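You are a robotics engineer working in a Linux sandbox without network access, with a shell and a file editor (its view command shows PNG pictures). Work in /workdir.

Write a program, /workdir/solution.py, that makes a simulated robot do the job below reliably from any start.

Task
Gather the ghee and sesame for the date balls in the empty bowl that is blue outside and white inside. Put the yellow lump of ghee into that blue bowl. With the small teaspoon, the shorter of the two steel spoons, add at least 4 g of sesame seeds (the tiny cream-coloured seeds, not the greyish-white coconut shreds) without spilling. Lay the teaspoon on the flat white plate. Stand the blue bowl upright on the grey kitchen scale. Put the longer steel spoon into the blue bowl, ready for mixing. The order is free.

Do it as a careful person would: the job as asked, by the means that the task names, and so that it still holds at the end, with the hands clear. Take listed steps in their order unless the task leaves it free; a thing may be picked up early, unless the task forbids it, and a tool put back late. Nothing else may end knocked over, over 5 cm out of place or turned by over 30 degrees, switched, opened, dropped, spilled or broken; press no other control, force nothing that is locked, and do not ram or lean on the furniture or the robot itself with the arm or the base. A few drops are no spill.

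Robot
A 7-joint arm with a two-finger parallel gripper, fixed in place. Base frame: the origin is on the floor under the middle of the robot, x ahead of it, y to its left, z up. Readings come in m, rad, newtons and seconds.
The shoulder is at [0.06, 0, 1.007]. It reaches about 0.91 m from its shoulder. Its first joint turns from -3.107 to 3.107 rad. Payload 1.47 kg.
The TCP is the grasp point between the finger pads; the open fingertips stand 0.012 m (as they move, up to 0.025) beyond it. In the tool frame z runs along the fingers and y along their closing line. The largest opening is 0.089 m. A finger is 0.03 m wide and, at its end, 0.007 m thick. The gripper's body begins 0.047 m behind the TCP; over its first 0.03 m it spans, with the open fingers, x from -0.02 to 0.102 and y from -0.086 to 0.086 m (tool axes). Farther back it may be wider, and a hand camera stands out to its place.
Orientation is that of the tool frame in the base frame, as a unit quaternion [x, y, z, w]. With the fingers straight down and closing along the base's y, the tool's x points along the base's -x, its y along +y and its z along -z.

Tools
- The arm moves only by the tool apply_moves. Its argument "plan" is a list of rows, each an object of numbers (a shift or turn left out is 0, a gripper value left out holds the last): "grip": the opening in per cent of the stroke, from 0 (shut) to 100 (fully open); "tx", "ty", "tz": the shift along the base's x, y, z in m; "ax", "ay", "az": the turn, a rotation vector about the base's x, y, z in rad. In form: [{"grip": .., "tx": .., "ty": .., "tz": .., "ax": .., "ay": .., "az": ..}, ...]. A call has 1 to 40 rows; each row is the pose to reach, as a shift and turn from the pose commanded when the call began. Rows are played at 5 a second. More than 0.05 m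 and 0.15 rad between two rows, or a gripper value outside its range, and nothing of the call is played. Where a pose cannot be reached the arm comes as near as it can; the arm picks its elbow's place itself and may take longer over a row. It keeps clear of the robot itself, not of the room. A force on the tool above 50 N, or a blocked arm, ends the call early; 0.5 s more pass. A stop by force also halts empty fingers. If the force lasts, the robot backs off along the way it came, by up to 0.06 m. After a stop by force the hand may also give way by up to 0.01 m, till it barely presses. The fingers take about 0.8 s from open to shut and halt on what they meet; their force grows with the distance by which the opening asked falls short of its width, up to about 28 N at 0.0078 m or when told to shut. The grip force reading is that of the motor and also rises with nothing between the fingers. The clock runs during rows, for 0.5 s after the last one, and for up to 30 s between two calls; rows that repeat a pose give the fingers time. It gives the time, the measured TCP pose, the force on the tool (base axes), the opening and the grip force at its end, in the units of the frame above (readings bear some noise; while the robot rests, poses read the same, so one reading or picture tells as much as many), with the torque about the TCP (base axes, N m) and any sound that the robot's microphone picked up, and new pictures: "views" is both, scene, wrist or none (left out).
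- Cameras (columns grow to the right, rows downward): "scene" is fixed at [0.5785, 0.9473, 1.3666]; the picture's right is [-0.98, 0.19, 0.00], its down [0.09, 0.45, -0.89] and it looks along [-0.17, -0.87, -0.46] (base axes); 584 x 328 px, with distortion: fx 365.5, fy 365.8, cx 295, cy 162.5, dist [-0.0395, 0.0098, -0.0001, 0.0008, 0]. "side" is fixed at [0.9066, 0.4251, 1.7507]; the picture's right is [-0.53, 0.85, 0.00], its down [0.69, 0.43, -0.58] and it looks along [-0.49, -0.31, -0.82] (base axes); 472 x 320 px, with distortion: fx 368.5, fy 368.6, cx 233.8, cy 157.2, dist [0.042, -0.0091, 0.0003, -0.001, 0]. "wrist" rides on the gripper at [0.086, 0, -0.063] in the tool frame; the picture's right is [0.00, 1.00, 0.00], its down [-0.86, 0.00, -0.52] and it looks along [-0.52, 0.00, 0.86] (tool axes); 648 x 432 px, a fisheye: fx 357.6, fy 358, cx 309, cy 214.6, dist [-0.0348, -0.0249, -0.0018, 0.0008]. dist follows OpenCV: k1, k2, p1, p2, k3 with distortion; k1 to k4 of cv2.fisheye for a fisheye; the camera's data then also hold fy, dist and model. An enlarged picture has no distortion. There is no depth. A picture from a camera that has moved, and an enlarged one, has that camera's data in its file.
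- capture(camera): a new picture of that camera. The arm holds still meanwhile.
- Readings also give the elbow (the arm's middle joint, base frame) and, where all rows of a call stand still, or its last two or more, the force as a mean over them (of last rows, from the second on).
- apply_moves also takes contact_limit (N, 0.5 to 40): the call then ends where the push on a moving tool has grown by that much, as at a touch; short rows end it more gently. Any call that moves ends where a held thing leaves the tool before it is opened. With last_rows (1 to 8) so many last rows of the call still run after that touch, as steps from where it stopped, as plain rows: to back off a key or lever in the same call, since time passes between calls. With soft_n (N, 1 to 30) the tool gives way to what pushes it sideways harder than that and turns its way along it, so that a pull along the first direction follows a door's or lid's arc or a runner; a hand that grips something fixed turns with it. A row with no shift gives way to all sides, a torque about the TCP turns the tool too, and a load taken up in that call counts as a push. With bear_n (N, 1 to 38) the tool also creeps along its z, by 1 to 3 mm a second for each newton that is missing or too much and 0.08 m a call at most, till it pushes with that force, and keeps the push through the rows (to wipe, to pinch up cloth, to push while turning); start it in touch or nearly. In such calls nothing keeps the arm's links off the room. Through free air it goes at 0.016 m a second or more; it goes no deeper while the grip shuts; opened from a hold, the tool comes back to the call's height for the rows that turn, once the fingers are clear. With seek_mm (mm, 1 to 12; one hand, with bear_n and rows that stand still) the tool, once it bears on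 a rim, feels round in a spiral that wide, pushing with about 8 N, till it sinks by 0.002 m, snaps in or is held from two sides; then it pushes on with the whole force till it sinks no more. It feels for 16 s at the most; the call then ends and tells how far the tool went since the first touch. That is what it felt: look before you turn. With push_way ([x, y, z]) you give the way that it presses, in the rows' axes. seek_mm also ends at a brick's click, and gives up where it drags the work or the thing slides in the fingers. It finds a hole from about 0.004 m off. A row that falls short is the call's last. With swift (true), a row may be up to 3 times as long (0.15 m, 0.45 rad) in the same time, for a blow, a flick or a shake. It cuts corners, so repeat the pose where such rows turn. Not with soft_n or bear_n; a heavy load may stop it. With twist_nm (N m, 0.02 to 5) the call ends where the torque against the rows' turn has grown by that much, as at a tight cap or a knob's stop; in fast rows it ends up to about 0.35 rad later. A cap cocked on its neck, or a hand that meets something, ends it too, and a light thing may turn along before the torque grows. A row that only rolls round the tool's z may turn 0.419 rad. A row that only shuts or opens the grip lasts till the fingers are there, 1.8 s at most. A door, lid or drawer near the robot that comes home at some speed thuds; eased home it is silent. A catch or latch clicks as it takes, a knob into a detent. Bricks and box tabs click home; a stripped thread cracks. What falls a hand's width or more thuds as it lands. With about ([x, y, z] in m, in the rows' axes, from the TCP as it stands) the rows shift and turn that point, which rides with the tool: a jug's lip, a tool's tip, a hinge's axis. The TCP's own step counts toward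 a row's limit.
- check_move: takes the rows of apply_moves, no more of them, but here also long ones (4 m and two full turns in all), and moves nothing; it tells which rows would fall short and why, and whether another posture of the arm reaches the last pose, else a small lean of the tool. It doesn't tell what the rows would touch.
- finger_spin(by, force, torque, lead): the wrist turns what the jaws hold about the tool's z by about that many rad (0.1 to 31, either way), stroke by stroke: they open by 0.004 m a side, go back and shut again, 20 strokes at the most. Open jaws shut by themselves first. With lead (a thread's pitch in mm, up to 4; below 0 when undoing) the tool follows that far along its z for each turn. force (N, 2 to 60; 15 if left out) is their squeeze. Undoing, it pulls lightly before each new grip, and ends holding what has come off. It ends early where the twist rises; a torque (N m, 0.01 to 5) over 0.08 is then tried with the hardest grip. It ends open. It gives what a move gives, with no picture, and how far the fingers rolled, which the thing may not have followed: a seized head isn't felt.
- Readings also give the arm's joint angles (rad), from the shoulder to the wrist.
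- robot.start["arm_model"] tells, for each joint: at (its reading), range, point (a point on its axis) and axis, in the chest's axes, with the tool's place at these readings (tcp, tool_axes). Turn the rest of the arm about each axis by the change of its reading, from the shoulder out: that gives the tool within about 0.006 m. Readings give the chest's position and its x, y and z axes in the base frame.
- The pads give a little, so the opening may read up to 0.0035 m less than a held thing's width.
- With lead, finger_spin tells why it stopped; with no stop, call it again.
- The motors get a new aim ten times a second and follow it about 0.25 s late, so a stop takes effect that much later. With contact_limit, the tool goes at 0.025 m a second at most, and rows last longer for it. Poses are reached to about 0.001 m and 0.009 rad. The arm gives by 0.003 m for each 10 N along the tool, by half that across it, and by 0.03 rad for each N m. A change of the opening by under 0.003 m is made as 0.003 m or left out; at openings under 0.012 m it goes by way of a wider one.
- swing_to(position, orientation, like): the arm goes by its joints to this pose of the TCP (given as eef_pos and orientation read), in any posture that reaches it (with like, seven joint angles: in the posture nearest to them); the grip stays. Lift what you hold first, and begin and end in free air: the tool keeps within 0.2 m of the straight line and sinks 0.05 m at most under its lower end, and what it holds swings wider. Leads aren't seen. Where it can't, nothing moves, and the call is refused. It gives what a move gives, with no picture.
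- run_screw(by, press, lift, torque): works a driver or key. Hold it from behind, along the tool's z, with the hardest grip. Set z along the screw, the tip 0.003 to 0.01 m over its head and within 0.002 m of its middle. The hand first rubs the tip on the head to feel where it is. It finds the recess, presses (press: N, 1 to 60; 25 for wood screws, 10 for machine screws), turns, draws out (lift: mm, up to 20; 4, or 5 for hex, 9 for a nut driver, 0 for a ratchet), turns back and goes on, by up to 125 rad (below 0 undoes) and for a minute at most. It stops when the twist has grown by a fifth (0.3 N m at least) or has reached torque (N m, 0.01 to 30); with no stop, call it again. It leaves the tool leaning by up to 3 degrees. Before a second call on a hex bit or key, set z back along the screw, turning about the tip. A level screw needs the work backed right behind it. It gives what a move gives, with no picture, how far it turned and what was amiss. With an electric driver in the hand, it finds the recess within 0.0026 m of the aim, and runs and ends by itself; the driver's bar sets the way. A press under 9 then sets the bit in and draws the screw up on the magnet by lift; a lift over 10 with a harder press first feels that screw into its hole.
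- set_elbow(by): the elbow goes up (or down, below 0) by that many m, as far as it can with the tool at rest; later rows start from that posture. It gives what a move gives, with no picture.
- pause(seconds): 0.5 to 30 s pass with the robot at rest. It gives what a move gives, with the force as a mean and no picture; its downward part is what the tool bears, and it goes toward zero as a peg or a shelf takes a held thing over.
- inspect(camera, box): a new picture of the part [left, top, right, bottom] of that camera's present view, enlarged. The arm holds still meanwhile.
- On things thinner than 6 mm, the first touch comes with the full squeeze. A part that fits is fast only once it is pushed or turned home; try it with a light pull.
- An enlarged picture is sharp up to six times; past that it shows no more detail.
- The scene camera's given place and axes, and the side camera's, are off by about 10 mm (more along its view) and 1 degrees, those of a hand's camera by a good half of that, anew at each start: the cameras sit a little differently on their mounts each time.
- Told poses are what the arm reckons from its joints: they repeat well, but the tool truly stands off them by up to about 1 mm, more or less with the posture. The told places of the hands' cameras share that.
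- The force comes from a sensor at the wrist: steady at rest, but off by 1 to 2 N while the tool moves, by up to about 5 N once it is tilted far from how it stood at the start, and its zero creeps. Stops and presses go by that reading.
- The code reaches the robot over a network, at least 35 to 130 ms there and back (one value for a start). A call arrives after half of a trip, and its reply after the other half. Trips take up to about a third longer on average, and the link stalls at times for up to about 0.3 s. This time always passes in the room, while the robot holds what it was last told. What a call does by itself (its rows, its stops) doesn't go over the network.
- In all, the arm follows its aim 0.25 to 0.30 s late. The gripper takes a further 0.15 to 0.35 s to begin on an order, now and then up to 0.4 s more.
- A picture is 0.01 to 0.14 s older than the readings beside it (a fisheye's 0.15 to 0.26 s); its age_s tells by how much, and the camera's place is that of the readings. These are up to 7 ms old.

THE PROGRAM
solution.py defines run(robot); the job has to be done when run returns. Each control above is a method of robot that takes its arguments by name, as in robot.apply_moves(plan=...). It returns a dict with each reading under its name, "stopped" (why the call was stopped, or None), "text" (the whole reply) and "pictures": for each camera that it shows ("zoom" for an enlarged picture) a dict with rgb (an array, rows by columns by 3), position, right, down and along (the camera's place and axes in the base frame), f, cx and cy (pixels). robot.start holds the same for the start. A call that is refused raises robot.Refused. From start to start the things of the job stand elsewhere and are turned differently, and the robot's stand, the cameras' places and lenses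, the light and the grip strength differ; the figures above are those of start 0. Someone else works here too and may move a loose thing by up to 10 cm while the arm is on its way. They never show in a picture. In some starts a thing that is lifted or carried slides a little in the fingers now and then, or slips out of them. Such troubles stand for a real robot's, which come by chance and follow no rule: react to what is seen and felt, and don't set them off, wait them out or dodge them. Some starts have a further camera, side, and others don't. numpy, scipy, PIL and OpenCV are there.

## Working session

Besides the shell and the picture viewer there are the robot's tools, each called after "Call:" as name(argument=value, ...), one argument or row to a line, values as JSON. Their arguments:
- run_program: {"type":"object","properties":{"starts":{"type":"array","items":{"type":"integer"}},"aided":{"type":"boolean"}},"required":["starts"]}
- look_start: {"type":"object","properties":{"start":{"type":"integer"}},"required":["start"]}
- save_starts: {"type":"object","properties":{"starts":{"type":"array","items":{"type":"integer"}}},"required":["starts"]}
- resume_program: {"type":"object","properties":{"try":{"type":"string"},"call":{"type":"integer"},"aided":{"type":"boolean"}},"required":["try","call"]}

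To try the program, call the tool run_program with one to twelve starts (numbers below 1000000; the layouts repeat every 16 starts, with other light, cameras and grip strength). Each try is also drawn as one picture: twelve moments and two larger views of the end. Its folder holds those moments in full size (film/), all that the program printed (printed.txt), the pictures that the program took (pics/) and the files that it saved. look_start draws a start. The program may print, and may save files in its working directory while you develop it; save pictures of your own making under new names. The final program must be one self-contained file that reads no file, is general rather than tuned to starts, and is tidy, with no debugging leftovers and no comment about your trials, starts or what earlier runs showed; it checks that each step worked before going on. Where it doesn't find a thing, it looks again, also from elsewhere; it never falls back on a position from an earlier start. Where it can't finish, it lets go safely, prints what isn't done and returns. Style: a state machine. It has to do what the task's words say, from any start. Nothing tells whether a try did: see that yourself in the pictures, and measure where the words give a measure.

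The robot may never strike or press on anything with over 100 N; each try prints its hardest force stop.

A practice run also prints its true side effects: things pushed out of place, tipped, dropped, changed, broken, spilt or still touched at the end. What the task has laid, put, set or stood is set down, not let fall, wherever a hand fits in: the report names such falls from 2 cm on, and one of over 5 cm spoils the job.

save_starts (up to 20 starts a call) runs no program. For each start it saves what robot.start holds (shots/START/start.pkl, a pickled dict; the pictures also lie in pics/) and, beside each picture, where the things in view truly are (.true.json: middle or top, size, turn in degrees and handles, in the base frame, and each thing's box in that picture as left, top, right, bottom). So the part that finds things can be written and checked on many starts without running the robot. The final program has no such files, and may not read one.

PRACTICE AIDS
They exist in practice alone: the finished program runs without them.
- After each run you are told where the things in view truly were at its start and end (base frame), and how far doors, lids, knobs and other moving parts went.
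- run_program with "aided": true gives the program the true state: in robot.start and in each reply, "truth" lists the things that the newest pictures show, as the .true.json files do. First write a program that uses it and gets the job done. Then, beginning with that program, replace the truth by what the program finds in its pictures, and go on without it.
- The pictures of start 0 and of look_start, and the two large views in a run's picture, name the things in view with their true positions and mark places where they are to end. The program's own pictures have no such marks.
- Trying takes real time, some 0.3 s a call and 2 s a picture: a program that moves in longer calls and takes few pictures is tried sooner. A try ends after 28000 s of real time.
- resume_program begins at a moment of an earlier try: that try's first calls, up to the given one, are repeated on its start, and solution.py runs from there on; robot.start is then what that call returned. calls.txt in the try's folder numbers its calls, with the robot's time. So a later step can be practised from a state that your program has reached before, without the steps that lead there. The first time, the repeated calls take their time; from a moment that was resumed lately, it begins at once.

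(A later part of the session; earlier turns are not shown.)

```bash
cd /workdir; cat dev/src/30_view.py dev/src/40_outline.py
```

```text
# ---------------------------------------------------------------- pictures

def slope_of(image, blur):
    smooth = cv2.GaussianBlur(image, (0, 0), blur)
    return np.dstack(np.gradient(smooth)[::-1]) * np.float32(blur + 0.5)


def lookup(image, pixels):
    grid = pixels.astype(np.float32).reshape(-1, pixels.shape[-2], 2)
    values = cv2.remap(image, grid, None, cv2.INTER_LINEAR)
    return values.reshape(pixels.shape[:-1] + image.shape[2:])


class View:
    """One picture of the hand camera; maps between points in the room and its pixels."""

    def __init__(self, picture, hand, gap, mount=np.eye(4), cast=np.ones(3)):
        self.picture, self.hand, self.gap = picture, hand, gap
        self.rgb = (picture["rgb"] / cast).astype(np.float32)
        axes = np.column_stack([picture[name] for name in ("right", "down", "along")])
        self.told = pose_of(picture["position"], Rotation.from_matrix(axes).as_matrix())
        self.pose = self.told @ mount
        self.focal = np.array([picture["f"], picture.get("fy", picture["f"])])
        self.centre = np.array([picture["cx"], picture["cy"]])
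        self.fisheye = picture.get("model") == "fisheye"
        self.shade = np.log(self.rgb.mean(axis=2) + 25)
        self.clear = self.clear_pixels()
        for finger in finger_points(gap, margin=0.002):
            self.hide(transform(hand, finger))
        self.slopes = {blur: slope_of(self.shade, blur) for blur in (0.8, 2.0)}

    def project(self, points):
        local = (np.asarray(points) - self.pose[:3, 3]) @ self.pose[:3, :3]
        across = np.linalg.norm(local[..., :2], axis=-1) + 1e-9
        angle = np.minimum(np.arctan2(across, local[..., 2]), 1.3)
        if self.fisheye:
            radius = angle * np.polyval(np.r_[self.picture["dist"][::-1], 1], angle ** 2)
        else:
            radius = np.tan(angle)
        return self.centre + self.focal * local[..., :2] * (radius / across)[..., None]

    def clear_pixels(self):
        """Where the picture shows the room rather than its own border or the lens's."""
        clear = np.zeros(self.shade.shape, np.float32)
        cv2.circle(clear, tuple(self.centre.astype(int)), int(0.92 * self.focal[0]), 1, -1)
        return cv2.erode(clear, np.ones((5, 5)), borderValue=0)

    def hide(self, points):
        """Pass over the part of the picture that a body round these points covers."""
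        pixels = np.clip(self.project(points), -4000, 4000).astype(np.int32)
        cv2.fillConvexPoly(self.clear, cv2.convexHull(pixels), 0)

    def sample(self, image, points):
        """The image's values where these points of the room appear."""
        return lookup(image, self.project(points))

    def sees(self, points):
        return self.sample(self.clear, points) > 0.99

    def colours(self, points):
        """The colours of those points that are in view."""
        return self.sample(self.rgb, points)[self.sees(points)]


class Grid:
    """A level square of points; sampling a view on it gives a picture from straight above."""

    def __init__(self, centre, half, step):
        self.step = step
        offsets = step * np.arange(-round(half / step), round(half / step) + 1)
        x, y = np.meshgrid(offsets, offsets)
        self.points = np.asarray(centre) + np.dstack([x, y, np.zeros_like(x)])


def calibrate(views):
    """The camera's true seat on the hand: the one that makes the views agree on the worktop."""
    centre = np.mean([view.pose[:3, 3] for view in views], axis=0)
    grid = Grid(at_height(centre, COUNTER), 0.5, 0.0015)
    maps = []
    for view in views:
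        shade = view.sample(view.shade, grid.points)
        bright = cv2.dilate(cv2.GaussianBlur(shade, (0, 0), 2), np.ones((7, 7))) > math.log(125)
        steep = np.linalg.norm(grid.points - view.pose[:3, 3], axis=2) < 1.45 * (
            view.pose[2, 3] - COUNTER)
        grain = cv2.GaussianBlur(shade, (0, 0), 1) - cv2.GaussianBlur(shade, (0, 0), 6)
        maps.append((grain, view.sees(grid.points) & steep & ~bright))
    size, play, matches = 13, 13, []
    for a, b in itertools.combinations(range(len(views)), 2):
        shared = cv2.erode((maps[a][1] & maps[b][1]).astype(np.uint8),
                           np.ones((2 * size + 1,) * 2), borderValue=0)
        for row, column in 18 * np.argwhere(shared[::18, ::18]):
            if min(row, column) < size + play or max(row, column) >= len(shared) - size - play:
                continue
            patch = maps[a][0][row - size:row + size + 1, column - size:column + size + 1]
            field = maps[b][0][row - size - play:row + size + play + 1,
                               column - size - play:column + size + play + 1]
            likeness = cv2.matchTemplate(field, patch, cv2.TM_CCOEFF_NORMED)
            _, best, _, (x, y) = cv2.minMaxLoc(likeness)
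            if best > 0.6 and 0 < min(x, y) and max(x, y) < 2 * play:
                shift = [x - play + peak_offset(likeness[y, x - 1:x + 2]),
                         y - play + peak_offset(likeness[y - 1:y + 2, x]), 0]
                point = grid.points[row, column]
                matches.append(((views[a], point), (views[b], point + grid.step * np.array(shift))))
    if len(matches) < 30:
        return None
    told = np.array([[view.told for view, _ in match] for match in matches])
    rays = np.array([[(point - view.pose[:3, 3]) @ view.pose[:3, :3] for view, point in match]
                     for match in matches])

    def mount(values):
        return pose_of(values[:3], rotation(values[3:]))

    def residuals(values):
        cameras = told @ mount(values)
        way = np.einsum("...ij,...j", cameras[..., :3, :3], rays)
        hits = cameras[..., :3, 3] + way * ((COUNTER - cameras[..., 2, 3]) / way[..., 2])[..., None]
        prior = values / [0.03, 0.03, 0.03, 0.05, 0.05, 0.05]
        return np.r_[(hits[:, 0] - hits[:, 1])[:, :2].ravel() / 0.0006, prior]

    fit = least_squares(residuals, np.zeros(6), loss="soft_l1", x_scale=0.01)
    fit = least_squares(residuals, fit.x, loss="cauchy", x_scale=0.01)
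    return mount(fit.x) if np.mean(np.abs(fit.fun) < 2) > 0.6 else None


def peak_offset(three):
    """Where a parabola through three neighbouring values has its top."""
    return 0.5 * (three[0] - three[2]) / min(three[0] - 2 * three[1] + three[2], -1e-9)


def colour_cast(views):
    """How the camera shows white, taken from the lightest surfaces that are not burnt out."""
    colours = np.vstack([view.rgb[::3, ::3].reshape(-1, 3) for view in views])
    colours = colours[colours.max(axis=1) < 245]
    white = np.median(colours[colours.min(axis=1) > np.percentile(colours.min(axis=1), 96)], axis=0)
    return white / white.mean()


# ---------------------------------------------------------------- outlines

Sighting = namedtuple("Sighting", "pose score")


class Outline:
    """The edge of a thing in its own frame, run round anticlockwise as seen from above.

    `lighter` tells that the thing is lighter than what lies round it, `least` how much of
    the edge has to be in view for a full score, `rolls` the ways in which it may rest.
    """

    def __init__(self, corners, turns=1, lighter=True, least=0.5, count=120, rolls=(0,)):
        corners = np.vstack([corners, corners[:1]])
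        length = np.r_[0, np.cumsum(np.linalg.norm(np.diff(corners, axis=0), axis=1))]
        stations = np.linspace(0, length[-1], count, endpoint=False)
        self.points, self.ahead = (
            np.column_stack([np.interp(s % length[-1], length, c) for c in corners.T])
            for s in (stations, stations + 0.001))
        self.turns, self.lighter, self.least, self.rolls = turns, lighter, least, rolls
        self.faint = 0.08 if lighter else 0.03
        self.middle = self.points[:, 2].mean() * UP
        self.steps = (0.002, 0.002, 0.0007 * (len(rolls) > 1), 0, 0, 0.03 * (turns > 1))

    def evidence(self, view, poses, blur=0.8):
        """For each pose and edge point: how well the picture shows it, and whether it could."""
        turned = np.swapaxes(poses[..., :3, :3], -1, -2)
        pixels, ahead = (view.project(points @ turned + poses[..., None, :3, 3])
                         for points in (self.points, self.ahead))
        along = ahead - pixels
        along /= np.linalg.norm(along, axis=-1, keepdims=True) + 1e-9
        slope = lookup(view.slopes[blur], pixels)
        inward = slope[..., 0] * along[..., 1] - slope[..., 1] * along[..., 0]
        if not self.lighter:
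            inward = np.abs(inward) - np.abs(np.sum(slope * along, axis=-1))
        clear = lookup(view.clear, pixels)
        return clear * inward / (np.linalg.norm(slope, axis=-1) + self.faint), clear

    def score(self, views, poses, blur=0.8):
        """The mean evidence; an edge that is mostly hidden counts for less."""
        shown, clear = np.mean([self.evidence(view, poses, blur) for view in views], axis=0)
        return shown.mean(axis=-1) / np.maximum(clear.mean(axis=-1), self.least)

    def fit(self, views, pose, steps, pivot=np.zeros(3)):
        """Climb to the best pose nearby. Steps: shifts along and turns about the own axes."""
        choices = [(-step, 0, step) if step else (0,) for step in steps]
        moves = np.array(list(itertools.product(*choices)))
        for scale, blur in ((1, 2.0), (0.5, 2.0), (0.25, 0.8), (0.12, 0.8), (0.06, 0.8)):
            nudges = np.tile(np.eye(4), (len(moves), 1, 1))
            nudges[:, :3, :3] = Rotation.from_rotvec(scale * moves[:, 3:]).as_matrix()
            nudges[:, :3, 3] = scale * moves[:, :3] + pivot - nudges[:, :3, :3] @ pivot
            for _ in range(5):
                scores = self.score(views, pose @ nudges, blur)
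                if scores.max() <= scores[len(moves) // 2]:
                    break
                pose = pose @ nudges[scores.argmax()]
        return Sighting(pose, float(self.score(views, pose)))

    def search(self, view, centre, half, count=3):
        """The likeliest level places round a centre, the best first."""
        step, size = 0.002, np.abs(self.points[:, :2]).max()
        grid = Grid(centre + self.middle, half + size, step)
        slope = slope_of(view.sample(view.shade, grid.points), 1.0).view(np.complex64)[..., 0]
        field = slope / (np.abs(slope) + self.faint) * view.sees(grid.points)
        power = 1 if self.lighter else 2
        shape = (cv2.getOptimalDFTSize(len(field)),) * 2
        spectrum = fft2(field ** power, shape)
        places = (self.points[:, 0] + 1j * self.points[:, 1]) / step
        inward = 1j * ((self.ahead - self.points) @ [1, 1j, 0]) / 0.001
        best, yaws = np.full(field.shape, -np.inf), np.zeros(field.shape)
        for yaw in np.linspace(0, 2 * math.pi, self.turns, endpoint=False):
            cells = places * np.exp(1j * yaw)
            stencil = np.zeros(shape, np.complex64)
            np.add.at(stencil, (np.rint(cells.imag).astype(int), np.rint(cells.real).astype(int)),
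                      (inward * np.exp(1j * yaw)) ** power)
            match = ifft2(spectrum * fft2(stencil).conj()).real[:len(field), :len(field)]
            yaws[match > best] = yaw
            best = np.maximum(best, match)
        best[np.abs(grid.points - centre)[..., :2].max(axis=2) > half] = -np.inf
        found = []
        for _ in range(count):
            cell = np.unravel_index(best.argmax(), best.shape)
            fits = [self.fit([view], pose_of(grid.points[cell] - axes @ self.middle, axes), self.steps)
                    for axes in (attitude(yaws[cell], 0, roll) for roll in self.rolls)]
            found.append(max(fits, key=lambda fit: fit.score + 0.6 * fit.pose[2, 2]))
            best[np.linalg.norm(grid.points - grid.points[cell], axis=2) < 0.3 * size] = -np.inf
        return sorted(found, key=lambda sighting: -sighting.score)


def ring(radius, height, count=72):
    angles = np.linspace(0, 2 * math.pi, count, endpoint=False)
    return np.array([radius * heading(angle) + height * UP for angle in angles])


def disc(radius, height):
    return np.vstack([ring(r, height, 48) for r in np.linspace(radius / 8, radius, 8)])
```

```bash
cd /workdir; cat dev/src/50_things.py
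```

```text
# ---------------------------------------------------------------- the things

class Thing:
    """Something on the worktop. Its pose is where it was last seen, or None.

    `find` looks for it round a centre that lies at the height of its foot, `body` holds points
    on its surface and `clearance` tells how far points keep from it.
    """

    def __init__(self, name):
        self.name, self.pose = name, None

    @property
    def position(self):
        return self.pose[:3, 3]

    def hide_in(self, view, pose):
        view.hide(transform(pose, 1.06 * self.body))

    def expected(self, sighting):
        """Whether it shows where it was last seen or left; there less evidence will do."""
        return self.pose is not None and apart(sighting.pose[:3, 3], self.position) < 0.015

    def find(self, view, centre, half):
        for sighting in self.outline.search(view, centre, half):
            if (sighting.score > 0.72 * self.convincing and self.expected(sighting)
                    or sighting.score > self.convincing and self.looks_right(view, *sighting)):
                return Sighting(pose_of(at_height(sighting.pose[:3, 3], centre[2]),
                                        sighting.pose[:3, :3]), sighting.score)
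        return None


class Dish(Thing):
    convincing = 0.58

    def __init__(self, name, radius, height, floor):
        super().__init__(name)
        self.radius, self.height, self.floor = radius, height, floor
        self.outline = Outline(ring(radius, height + 0.0005), least=0.4)
        self.body = np.vstack([ring(share * radius, level * height, 16)
                               for share, level in ((0.5, 0), (0.7, 0.3), (0.85, 0.52), (1, 1))])

    def clearance(self, points):
        local = points - self.position
        return np.maximum(np.hypot(local[..., 0], local[..., 1]) - self.radius,
                          local[..., 2] - self.height)


class Plate(Dish):
    def __init__(self):
        super().__init__("plate", 0.100, 0.020, 0.005)

    def looks_right(self, view, pose, score):
        """White from its brim to well inside."""
        inner, brim = (view.colours(transform(pose, ring(r, 0.012))) for r in (0.055, 0.09))
        return min(len(inner), len(brim)) > 8 and np.median(inner) > 0.7 * np.median(brim) > 60


class BlueBowl(Dish):
    WHITE_RADIUS = 0.074

    def __init__(self):
        super().__init__("blue bowl", 0.075, 0.068, 0.009)
        self.outline = Outline(ring(self.WHITE_RADIUS, self.height + 0.0005), least=0.4)

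    def looks_right(self, view, pose, score):
        """Blue along its rim."""
        rings = transform(pose, [ring(r, self.height) for r in np.arange(0.072, 0.082, 0.001)])
        red, _, blue = np.moveaxis(view.sample(view.rgb, rings), -1, 0)
        blueness = ((blue - red) / (blue + red + 20)).max(axis=0)[view.sees(rings).all(axis=0)]
        return len(blueness) > 8 and np.percentile(blueness, 75) > 0.1


class SmallBowl(Dish):
    """One of the bowls of ingredients; `find` picks out the one with the sesame."""

    SEED_LEVEL = 0.040

    def __init__(self, name, pose=None):
        super().__init__(name, 0.058, 0.049, 0.006)
        self.pose, self.rivals = pose, []

    def creaminess(self, view, pose):
        """How evenly light and how warm the content shows, measured against the white rim."""
        content = view.colours(transform(pose, disc(0.036, self.SEED_LEVEL)))
        rim = view.colours(transform(pose, ring(0.055, self.height - 0.001)))
        if len(content) < 100 or len(rim) < 20:
            return 0.0
        content = content / np.percentile(rim, 80, axis=0)
        red, green, blue = np.median(content, axis=0)
        return np.percentile(content.mean(axis=1), 15) + min((red - blue) / green, 0.3)

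    def bowls(self, view, centre, half):
        """The small bowls round a centre, each scored by the creaminess of its content."""
        return [Sighting(rim.pose, 2.0 if self.expected(rim) else self.creaminess(view, rim.pose))
                for rim in self.outline.search(view, centre, half, count=9)
                if rim.score > (0.4 if self.expected(rim) else 0.58)
                and all(dish.clearance(rim.pose[:3, 3]) > 0
                        for dish in self.rivals if dish.pose is not None)]

    def find(self, view, centre, half):
        best = max(self.bowls(view, centre, half), key=lambda bowl: bowl.score, default=None)
        return best if best and best.score > 0.99 else None


class Scale(Thing):
    """Its x runs from the display toward the far end."""

    HALF = np.array([0.110, 0.085])
    height = 0.018
    PAN = np.array([0.015, 0.0, height])
    convincing = 0.5

    def __init__(self):
        super().__init__("scale")
        corners = ring(0.018, self.height, 32) @ attitude(0.01).T
        corners[:, :2] += np.sign(corners[:, :2]) * (self.HALF - 0.018)
        self.outline = Outline(corners, turns=90, least=0.35, count=160)

    def looks_right(self, view, pose, score):
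        """An even grey inside its edge."""
        top = view.colours(transform(pose, self.outline.points * [0.85, 0.85, 1]))
        return len(top) > 20 and np.ptp(np.median(top, axis=0)) < 0.2 * np.median(top)

    def find(self, view, centre, half):
        sighting = super().find(view, centre, half)
        if sighting is None:
            return None
        poses = [sighting.pose, sighting.pose @ pose_of(np.zeros(3), attitude(math.pi))]
        if self.pose is not None:
            return Sighting(max(poses, key=lambda p: p[:3, 0] @ self.pose[:3, 0]), sighting.score)
        panel = np.array([(x, y, self.height) for x in np.arange(-0.1, -0.06, 0.002)
                          for y in np.arange(-0.065, 0.065, 0.002)])
        ends = [view.colours(transform(pose, panel)) for pose in poses]
        if min(map(len, ends)) < 0.6 * len(panel):
            return None
        darkest = [np.percentile(end.mean(axis=1), 2) for end in ends]
        return Sighting(poses[np.argmin(darkest)], sighting.score)

    def clearance(self, points):
        local = (points - self.position) @ self.pose[:3, :3]
        return np.maximum((np.abs(local[..., :2]) - self.HALF).max(axis=-1),
                          local[..., 2] - self.height)


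class Ghee(Thing):
    RADIUS, HEIGHT = 0.028, 0.033

    def __init__(self):
        super().__init__("ghee")
        self.body = np.vstack([ring(self.RADIUS, 0, 12), ring(self.RADIUS, 0.015, 12),
                               ring(0.6 * self.RADIUS, self.HEIGHT, 12)])

    def find(self, view, centre, half):
        """A round patch of clear yellow and of the lump's size."""
        grid = Grid(centre + UP * self.HEIGHT / 2, half + 2 * self.RADIUS, 0.0015)
        colours = cv2.GaussianBlur(view.sample(view.rgb, grid.points), (0, 0), 1)
        red, green, blue = np.moveaxis(colours + 1, -1, 0)
        yellow = (blue < 0.78 * green) & (green > 0.76 * red) & (green > 60) & view.sees(grid.points)
        yellow = cv2.morphologyEx(yellow.astype(np.uint8), cv2.MORPH_CLOSE, np.ones((3, 3)))
        yellow = cv2.morphologyEx(yellow, cv2.MORPH_OPEN, np.ones((7, 7)))
        found = []
        for contour in cv2.findContours(yellow, cv2.RETR_EXTERNAL, cv2.CHAIN_APPROX_NONE)[0]:
            patch = cv2.fillConvexPoly(np.zeros_like(yellow), cv2.convexHull(contour), 1) > 0
            size = patch.sum() * grid.step ** 2 / (math.pi * self.RADIUS ** 2)
            middle = at_height(grid.points[patch].mean(axis=0), centre[2])
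            r, g, b = np.median(colours[patch], axis=0)
            pure = g > 100 and b < 0.72 * g and g - b > 0.655 * (r - b) and 0.55 < size < 1.7
            sighting = Sighting(pose_of(middle, np.eye(3)), min(size, 1 / size))
            if np.abs(middle - centre).max() < half and (
                    pure or sighting.score > 0.4 and self.expected(sighting)):
                found.append(sighting)
        return max(found, key=lambda sighting: sighting.score, default=None)


class Spoon(Thing):
    """Its x runs toward the tip, from the point under its middle where it lies on a top."""

    # Distance from the tip, half width and height of the edge, as shares of the length.
    EDGE = np.array([
        (0.000, 0.025, 0.064), (0.021, 0.054, 0.063), (0.057, 0.079, 0.062), (0.107, 0.098, 0.061),
        (0.164, 0.105, 0.061), (0.214, 0.099, 0.066), (0.264, 0.077, 0.072), (0.300, 0.049, 0.079),
        (0.321, 0.021, 0.084), (0.386, 0.016, 0.093), (0.460, 0.018, 0.087), (0.604, 0.024, 0.057),
        (0.746, 0.031, 0.029), (0.820, 0.033, 0.016), (0.929, 0.035, 0.014), (0.971, 0.032, 0.018),
        (0.993, 0.018, 0.021), (1.000, 0.004, 0.021)])
    LEAN = 0.48
    convincing = 0.55

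    def __init__(self, name, length, grip_share):
        super().__init__(name)
        self.length, self.grip_share, self.other = length, grip_share, None
        left = length * (self.EDGE * [-1, 1, 1] + [0.5, 0, 0]) * [0.996, 1, 1] - [0, 0.0003, 0]
        corners = np.vstack([left, left[::-1] * [1, -1, 1]])
        self.outline = Outline(corners, turns=90, lighter=False, least=0.6, rolls=(0, -0.25, 0.25))
        self.held_outline = Outline(corners, lighter=False, least=0.3, count=200)
        self.leaning_outline = Outline(
            corners @ attitude(0, self.LEAN).T, turns=90, lighter=False, least=0.6)
        in_head = self.outline.points[:, 0] > self.spine(0.31)[0]
        self.head, self.handle = self.outline.points[in_head], self.outline.points[~in_head]
        self.tip = self.spine(0)
        self.body = np.vstack([self.outline.points[::4], self.spine(0.18) * [1, 1, 0]])

    def spine(self, share):
        """The point on the middle line at this share of the length from the tip."""
        return self.length * np.array(
            [0.5 - share, 0, np.interp(share, self.EDGE[:, 0], self.EDGE[:, 2])])

    def warmth(self, view, pose):
        """For points all over its hollow: how much redder than blue they show."""
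        middle = self.spine(0.16)
        hollow = np.vstack([middle + (self.head - middle) * math.sqrt(share)
                            for share in np.linspace(0.02, 0.7, 14)])
        red, green, blue = view.sample(view.rgb, transform(pose, hollow)).T
        return (red - blue) / np.maximum(green, 90)

    def leans_in(self, view, bowl):
        """Whether it shows with its head down in the bowl and its handle over the rim."""
        outline, middle = self.leaning_outline, bowl.position + 0.05 * UP
        for guess in outline.search(view, middle, 0.06, count=2):
            pose, score = outline.fit([view], guess.pose, (0.002, 0.002, 0.004, 0.08, 0.04, 0.02))
            head = transform(pose, attitude(0, self.LEAN) @ self.spine(0.16))
            if score > 0.4 and apart(head, middle) < 0.04:
                return True
        return False

    def hide_in(self, view, pose):
        for part in (self.head, self.handle):
            view.hide(transform(pose, part * [1.03, 1.2, 1]))

    def looks_right(self, view, pose, score):
        """With its head in view, steel grey, and no better seen as the other spoon."""
        if view.sees(transform(pose, self.head)).mean() < 0.6:
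            return False
        steel = view.colours(transform(pose, [self.spine(s) for s in np.linspace(0.1, 0.95, 30)]))
        if len(steel) < 5 or np.ptp(np.median(steel, axis=0)) > 0.4 * np.median(steel):
            return False
        outward = np.cross(self.outline.ahead - self.outline.points, UP) / 0.001
        ground = view.colours(transform(pose, self.outline.points + 0.007 * outward))
        dark, light = np.percentile(ground.mean(axis=1) + 25, (20, 80))
        if score < 0.64 and light > 2 * dark:
            return False
        return self.other.outline.search(view, pose[:3, 3], 0.04, count=1)[0].score < score
```

```bash
cd /workdir; cat dev/src/60_kitchen.py dev/src/70_hand.py
```

```text
# ---------------------------------------------------------------- looking round

class Eye:
    """The hand camera."""

    def __init__(self, arm):
        self.arm = arm
        self.mount, self.cast = np.eye(4), np.ones(3)
        self.seat = inverse(arm.pose) @ self.view(arm.robot.start["pictures"]["wrist"]).pose

    def view(self, picture):
        return View(picture, self.arm.pose, self.arm.gap, self.mount, self.cast)

    def look(self):
        return self.view(self.arm.robot.capture(camera="wrist")["pictures"]["wrist"])

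    def look_from_above(self, point, distance, twist=0.0):
        """Take the empty hand to where the camera faces the point, and look."""
        for pitch in (0.54, 0.35, 0.7, 0.2, 0.85, 1.0):
            axes = hand_axes(self.arm.kin.azimuth(point) + twist, pitch)
            pose = pose_of(point - axes @ (self.seat[:3, 3] + distance * self.seat[:3, 2]), axes)
            if self.arm.kin.reaches(pose):
                self.arm.travel(pose, STROKE)
                break
        return self.look()

    def calibrate(self, views):
        """Learn the camera's seat and colour cast; returns the views set right."""
        mount = calibrate(views)
        if mount is not None:
            self.mount = mount
        self.cast = colour_cast(views)
        return [View(view.picture, view.hand, view.gap, self.mount, self.cast) for view in views]


class Kitchen:
    """What is known of the worktop: where things stand, and what room they leave."""

    # Views of the worktop: the azimuth and distance from the shoulder of the point looked at,
    # the hand's twist and the camera's distance. Two low ones pin down the camera's seat.
    NEAR_VIEWS = ((1.0, 0.53, 0.0, 0.42), (0.65, 0.50, 1.2, 0.42), (0.3, 0.50, -1.2, 0.42),
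                  (-0.05, 0.55, 0.0, 0.42))
    LOW_VIEWS = ((0.5, 0.50, 1.5, 0.22), (0.5, 0.50, -1.5, 0.22))
    FAR_VIEWS = ((-0.45, 0.55, 0.0, 0.42), (0.05, 0.70, 0.5, 0.42), (0.5, 0.38, 0.0, 0.42),
                 (0.5, 0.68, -0.5, 0.42), (0.9, 0.70, 0.0, 0.42), (1.3, 0.50, 0.0, 0.42))
    HEAP = 0.004

    def __init__(self, eye):
        self.eye = eye
        self.plate, self.bowl, self.scale, self.ghee = Plate(), BlueBowl(), Scale(), Ghee()
        self.sesame = SmallBowl("sesame")
        self.teaspoon = Spoon("teaspoon", 0.140, grip_share=0.585)
        self.long_spoon = Spoon("long spoon", 0.189, grip_share=0.5)
        self.teaspoon.other, self.long_spoon.other = self.long_spoon, self.teaspoon
        self.sesame.rivals = [self.plate, self.bowl]
        self.other_bowls = []

    def view_over(self, azimuth, reach, twist, distance):
        point = at_height(self.eye.arm.kin.shoulder + reach * heading(azimuth), COUNTER)
        return self.eye.look_from_above(point, distance, twist)

    def survey(self):
        """Look over the worktop and note where each thing shows best."""
        places = self.NEAR_VIEWS[:2] + self.LOW_VIEWS + self.NEAR_VIEWS[2:]
        views = self.eye.calibrate([self.view_over(*place) for place in places])
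        for thing in (self.plate, self.scale, self.bowl, self.ghee, self.teaspoon, self.long_spoon):
            sightings = [self.sight(thing, view, view.pose[:3, 3], 0.3) for view in views]
            best = max(filter(None, sightings), key=lambda s: s.score, default=None)
            thing.pose = best.pose if best else None
        self.sort_bowls(views)

    def sort_bowls(self, views):
        """Note the small bowls in these views and look closely into the creamiest for sesame."""
        self.sesame.pose, self.other_bowls = None, []
        bowls = [bowl for view in views
                 for bowl in self.sesame.bowls(view, at_height(view.pose[:3, 3], COUNTER), 0.3)]
        for pose, _ in sorted(bowls, key=lambda bowl: -bowl.score):
            if all(apart(pose[:3, 3], bowl.position) > 0.08 for bowl in self.other_bowls):
                self.other_bowls.append(SmallBowl("small bowl", pose))
        for bowl in self.other_bowls[:3]:
            view = self.eye.look_from_above(bowl.position, 0.26)
            sighting = self.sight(self.sesame, view, bowl.position, 0.1)
            if sighting:
                self.sesame.pose = sighting.pose
                self.other_bowls.remove(bowl)
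                return True
        return False

    def dishes(self):
        known = [dish for dish in (self.plate, self.bowl, self.sesame) if dish.pose is not None]
        return known + [bowl for bowl in self.other_bowls
                        if all(dish.clearance(bowl.position) > 0 for dish in known)]

    def knows_places(self):
        return all(t.pose is not None for t in (self.plate, self.bowl, self.sesame, self.scale))

    def holds(self, base, thing, within):
        """Whether the thing was last seen this near to the middle of the base."""
        return (base.pose is not None and thing.pose is not None
                and apart(thing.position, base.position) < within)

    def ghee_offset(self):
        """Where the ghee lies from the middle of the blue bowl, if it is in there."""
        inside = self.holds(self.bowl, self.ghee, 0.05)
        return self.ghee.position - self.bowl.position if inside else np.zeros(3)

    def support(self, thing, point):
        """The height of what the thing would stand on at this point."""
        if isinstance(thing, (Ghee, Spoon)):
            for dish in (self.plate, self.bowl):
                if dish.pose is not None and apart(point, dish.position) < 0.6 * dish.radius:
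                    return dish.position[2] + dish.floor
        if thing is not self.scale and self.scale.pose is not None:
            if self.scale.clearance(at_height(point, COUNTER)) < 0:
                return COUNTER + self.scale.height
        return COUNTER

    def sight(self, thing, view, point, half):
        """Find a thing in a view, at the height of what it stands on there."""
        height = self.support(thing, point) if half < 0.2 else COUNTER
        sighting = thing.find(view, at_height(point, height), half)
        if sighting:
            found = sighting.pose[:3, 3]
            if abs(self.support(thing, found) - height) > 0.002:
                sighting = thing.find(view, at_height(found, self.support(thing, found)), 0.03)
        return sighting

    def spot(self, thing, view, half=0.13):
        """Look for a thing near its last place. Returns whether it was seen."""
        sighting = self.sight(thing, view, thing.position, half)
        if sighting:
            thing.pose = sighting.pose
        return bool(sighting)

    def seek(self, thing, near=None):
        """Look for a thing with the empty hand: over its likeliest place, then everywhere."""
        if thing.pose is not None:
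            near = thing.position
        if thing is self.sesame:
            found = any(self.sort_bowls([self.view_over(*place) for place in places])
                        for places in (self.NEAR_VIEWS, self.FAR_VIEWS))
        else:
            sighting = next(filter(None, self.sightings(thing, near)), None)
            found, thing.pose = bool(sighting), sighting and sighting.pose
        if not found:
            raise Trouble(f"the {thing.name} is nowhere to be seen")

    def sightings(self, thing, near):
        """What one view after the other shows of a thing."""
        if near is not None:
            for distance, twist in ((0.30, 0.0), (0.36, 1.0), (0.36, -1.0)):
                view = self.eye.look_from_above(near, distance, twist)
                yield self.sight(thing, view, near, 0.55 * distance)
        for place in self.NEAR_VIEWS + self.FAR_VIEWS:
            view = self.view_over(*place)
            yield self.sight(thing, view, view.pose[:3, 3], 0.3)

    def rests_on(self, thing, base, within):
        """Look afresh at both: whether the thing lies this near to the middle of its base."""
        inward = -0.05 * heading(self.eye.arm.kin.azimuth(base.position))
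        view = self.eye.look_from_above(base.position + inward, 0.3)
        for each in (base, thing):
            if not self.spot(each, view):
                self.seek(each)
        return self.holds(base, thing, within)

    def leans_in(self, spoon, bowl):
        """Look afresh, from up to three sides: whether the spoon leans in the bowl."""
        for twist in (0.0, 1.0, -1.0):
            view = self.eye.look_from_above(bowl.position, 0.33, twist)
            if self.spot(bowl, view) and spoon.leans_in(view, bowl):
                return True
        return False

    def clearance(self, points, spare=()):
        """How far these points keep from the dishes and the scale, but for those spared."""
        things = [t for t in self.dishes() + [self.scale] if t.pose is not None and t not in spare]
        return min((thing.clearance(points).min() - self.HEAP * (thing in self.other_bowls)
                    for thing in things), default=1.0)

    def trespass(self, points, spare=()):
        """How far a way through these points leads over the dishes."""
        return sum(np.maximum(dish.radius + 0.04 - np.linalg.norm(
            (points - dish.position)[:, :2], axis=1), 0).mean()
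            for dish in self.dishes() if dish not in spare)


# ---------------------------------------------------------------- taking and carrying

class Hand:
    """Takes, carries and sets down one thing at a time."""

    def __init__(self, arm, eye, kitchen):
        self.arm, self.kin, self.eye, self.kitchen = arm, arm.kin, eye, kitchen
        self.load = None
        self.seat = None
        self.origin = None
        self.seeds, self.bare_warmth = 0.0, 0.0
        self.grasps_tried = []

    def holding_at(self, pose):
        """The tool's pose that brings the load to this pose."""
        return pose @ inverse(self.seat)

    def facing(self, facing, place):
        """The tool's pose that brings the load to a place, turned only about the vertical."""
        axes = attitude(facing - hand_angles(self.arm.pose[:3, :3])[0]) @ self.load_pose[:3, :3]
        return self.holding_at(pose_of(place, axes))

    @property
    def load_pose(self):
        return self.arm.pose @ self.seat

    def choose(self, options, gap, spare=(), usable=bool):
        """From (cost, poses) options the cheapest that the arm can follow.

        Those that leave the hand little room cost more, and so do grasps that were tried before.
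        """
        points = hand_points(gap)

        def cost(option):
            price, poses = option
            room = self.kitchen.clearance(np.vstack([transform(p, points) for p in poses]), spare)
            turn = pose_error(self.arm.pose, poses[0])[1]
            repeats = sum(np.all(np.less(pose_error(poses[-1], grasp), (0.009, 0.08)))
                          for grasp in self.grasps_tried)
            return price + 300 * max(0.007 - room, 0) + 0.1 * min(turn, 0.5) + 0.7 * repeats

        for _, poses in sorted(options, key=cost):
            if self.kin.passes(*poses) and usable(poses):
                return poses
        raise Trouble("the place is out of reach")

    def approach(self, thing, plan):
        """Hover over a thing and look, till it stays where it was seen. Returns the grasp."""
        if thing.pose is None:
            self.kitchen.seek(thing)
        for _ in range(4):
            self.arm.travel(plan()[0], STROKE)
            if not self.kitchen.spot(thing, self.eye.look()):
                self.kitchen.seek(thing)
                continue
            hover, grasp = plan()
            distance, angle = pose_error(self.arm.pose, hover)
            if distance < 0.035 and angle < 0.35:
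                self.grasps_tried.append(grasp)
                return grasp
        raise Trouble(f"the {thing.name} was not where it had been seen")

    def reach_in(self, grasp, gap, slack=0.004):
        """Go down to a grasp; a touch may come only within the slack of its end."""
        self.arm.grip(gap)
        self.arm.move(drawn_back(grasp, 0.065))
        if self.arm.feel(grasp, force=3.5) and pose_error(self.arm.pose, grasp)[0] > slack:
            raise Trouble("the fingers met something on their way down")

    def take(self, thing):
        """Count the thing between the fingers as the load, and lift it a little."""
        self.load, self.origin = thing, self.arm.pose
        self.seat = inverse(self.arm.pose) @ thing.pose
        self.arm.move(self.kin.raised(self.arm.pose, self.arm.position[2] + 0.028), speed=0.06)

    def look_past_load(self):
        """A view with the load blanked out, after a check of how an empty spoon sits."""
        view = self.eye.look()
        if isinstance(self.load, Spoon) and not self.seeds:
            self.track_spoon(view)
            self.bare_warmth = np.median(self.load.warmth(view, self.load_pose))
        self.load.hide_in(view, self.load_pose)
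        return view

    def route(self, end, spare):
        """Waypoints to a pose that keep the load low, clear of the dishes and not over them."""
        start = self.arm.pose
        body = transform(self.seat, self.load.body)
        points = np.vstack([body, hand_points(self.arm.gap)])
        aside = heading(bearing(end[:3, 3] - start[:3, 3]) + math.pi / 2)
        options = []
        for lift in (0.028, 0.06, 0.085, 0.11):
            first, last = (self.kin.raised(
                pose, pose[2, 3] + COUNTER + lift - transform(pose, body)[:, 2].min())
                for pose in (start, end))
            for swerve, share in itertools.product(np.linspace(-0.12, 0.12, 9), (0.3, 0.5, 0.7)):
                middle = shifted(self.kin.between(first, last, share), swerve * aside)
                way = np.array([self.kin.between(a, b, fraction) for fraction in np.linspace(0, 1, 7)
                                for a, b in ((first, middle), (middle, last))])
                swept = points @ np.swapaxes(way[:, :3, :3], 1, 2) + way[:, None, :3, 3]
                tight = max(0.012 - self.kitchen.clearance(swept, [self.load]), 0)
                over = self.kitchen.trespass((way @ self.seat)[:, :3, 3], [self.load, *spare])
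                cost = 30 * tight + lift + 2 * over + 0.1 * abs(swerve)
                options.append((cost, [first, middle, last, end]))
        for _, waypoints in sorted(options, key=lambda option: option[0]):
            if self.kin.passes(*waypoints):
                return waypoints
        raise Trouble(f"there is no way for the {self.load.name}")

    def carry(self, end, spare=(), speed=0.12):
        if pose_error(self.arm.pose, end)[0] < 0.02:
            self.arm.move(end, speed=speed)
        else:
            self.arm.move(*self.route(end, spare), speed=speed, turn_speed=0.5)

    def bring(self, target, plan):
        """Carry the load to the first of the planned poses and look at the target from there,
        till both stay as they were seen. Returns the poses, set right by the last look."""
        for _ in range(4):
            place, seat = target.position, self.seat
            poses = plan()
            self.carry(poses[0], [target])
            self.check_target(target)
            if apart(target.position, place) < 0.01 and pose_error(self.seat, seat)[1] < 0.1:
                return [shifted(self.holding_at(pose @ seat), target.position - place)
                        for pose in poses]
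        raise Trouble(f"the {target.name} was not where it had been seen")

    def check_target(self, target):
        """Find the target past the load; from higher up and nearer the robot if need be."""
        for _ in range(4):
            view = self.look_past_load()
            if self.kitchen.spot(target, view):
                return view
            inward = -0.03 * heading(self.kin.azimuth(self.arm.position))
            higher = self.kin.raised(shifted(self.arm.pose, inward), self.arm.position[2] + 0.045)
            self.arm.move(higher, speed=0.06)
        target.pose = None
        raise Trouble(f"the {target.name} is not where it was")

    def set_down(self, pose, force, overshoot=0.008):
        """Lower the load till it rests; trouble if that is well above the planned pose."""
        if self.arm.position[2] > pose[2, 3] + 0.025:
            self.arm.move(shifted(pose, 0.02 * UP), speed=0.06)
        self.arm.feel(shifted(pose, -overshoot * UP), force=force, speed=0.015)
        if self.arm.position[2] > pose[2, 3] + 0.015:
            raise Trouble(f"the {self.load.name} met something before it was down")

    def let_go(self, opening=0.016):
        """Open the fingers a little and draw them back."""
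        self.load.pose, self.load = self.load_pose, None
        self.arm.grip(self.arm.gap + opening)
        self.arm.move(drawn_back(self.arm.pose, 0.06), speed=0.08)

    def track_spoon(self, view):
        """Find how the spoon now sits in the fingers. Returns whether it shows there."""
        outline, slides = self.load.held_outline, []
        pinch = transform(inverse(self.seat), [0, 0, 0.017])
        for along, down, pitch in itertools.product(
                np.arange(-0.021, 0.022, 0.003), (0, 0.004, 0.008), np.arange(-0.7, 0.71, 0.05)):
            axes = attitude(0, pitch)
            slides.append(pose_of(pinch + axes @ ([along, 0, -down] - pinch), axes))
        slides = self.load_pose @ np.array(slides)
        likeliest = slides[outline.score([view], slides, 2.0).argmax()]
        stay = outline.fit([view], self.load_pose, (0.0005, 0.0003, 0, 0, 0.01, 0.01), pinch)
        slid = outline.fit([view], likeliest, (0.002, 0, 0.001, 0, 0.04, 0.03), pinch)
        best = slid if slid.score > stay.score + 0.1 else stay
        if best.score > 0.33:
            self.seat = inverse(self.arm.pose) @ best.pose
        return best.score > 0.33

    def holds_load(self):
        return self.load is not None and self.arm.gap > 0.0012 and self.arm.squeeze > 0.8

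    def put_back(self):
        """Set the load down where it was taken."""
        self.carry(self.kin.raised(self.origin, self.origin[2, 3] + 0.03))
        self.arm.move(shifted(self.origin, 0.015 * UP), speed=0.06)
        self.put_down_here()

    def put_down_here(self):
        depth = transform(self.load_pose, self.load.body)[:, 2].min() - COUNTER + 0.005
        self.arm.feel(shifted(self.arm.pose, -depth * UP), force=3.0)
        self.let_go()

    def come_free(self):
        """Take the empty hand up and away."""
        self.load, self.seeds = None, 0.0
        self.arm.grip(max(self.arm.gap + 0.012, 0.02))
        self.arm.move(drawn_back(self.arm.pose, 0.06), speed=0.08)
```

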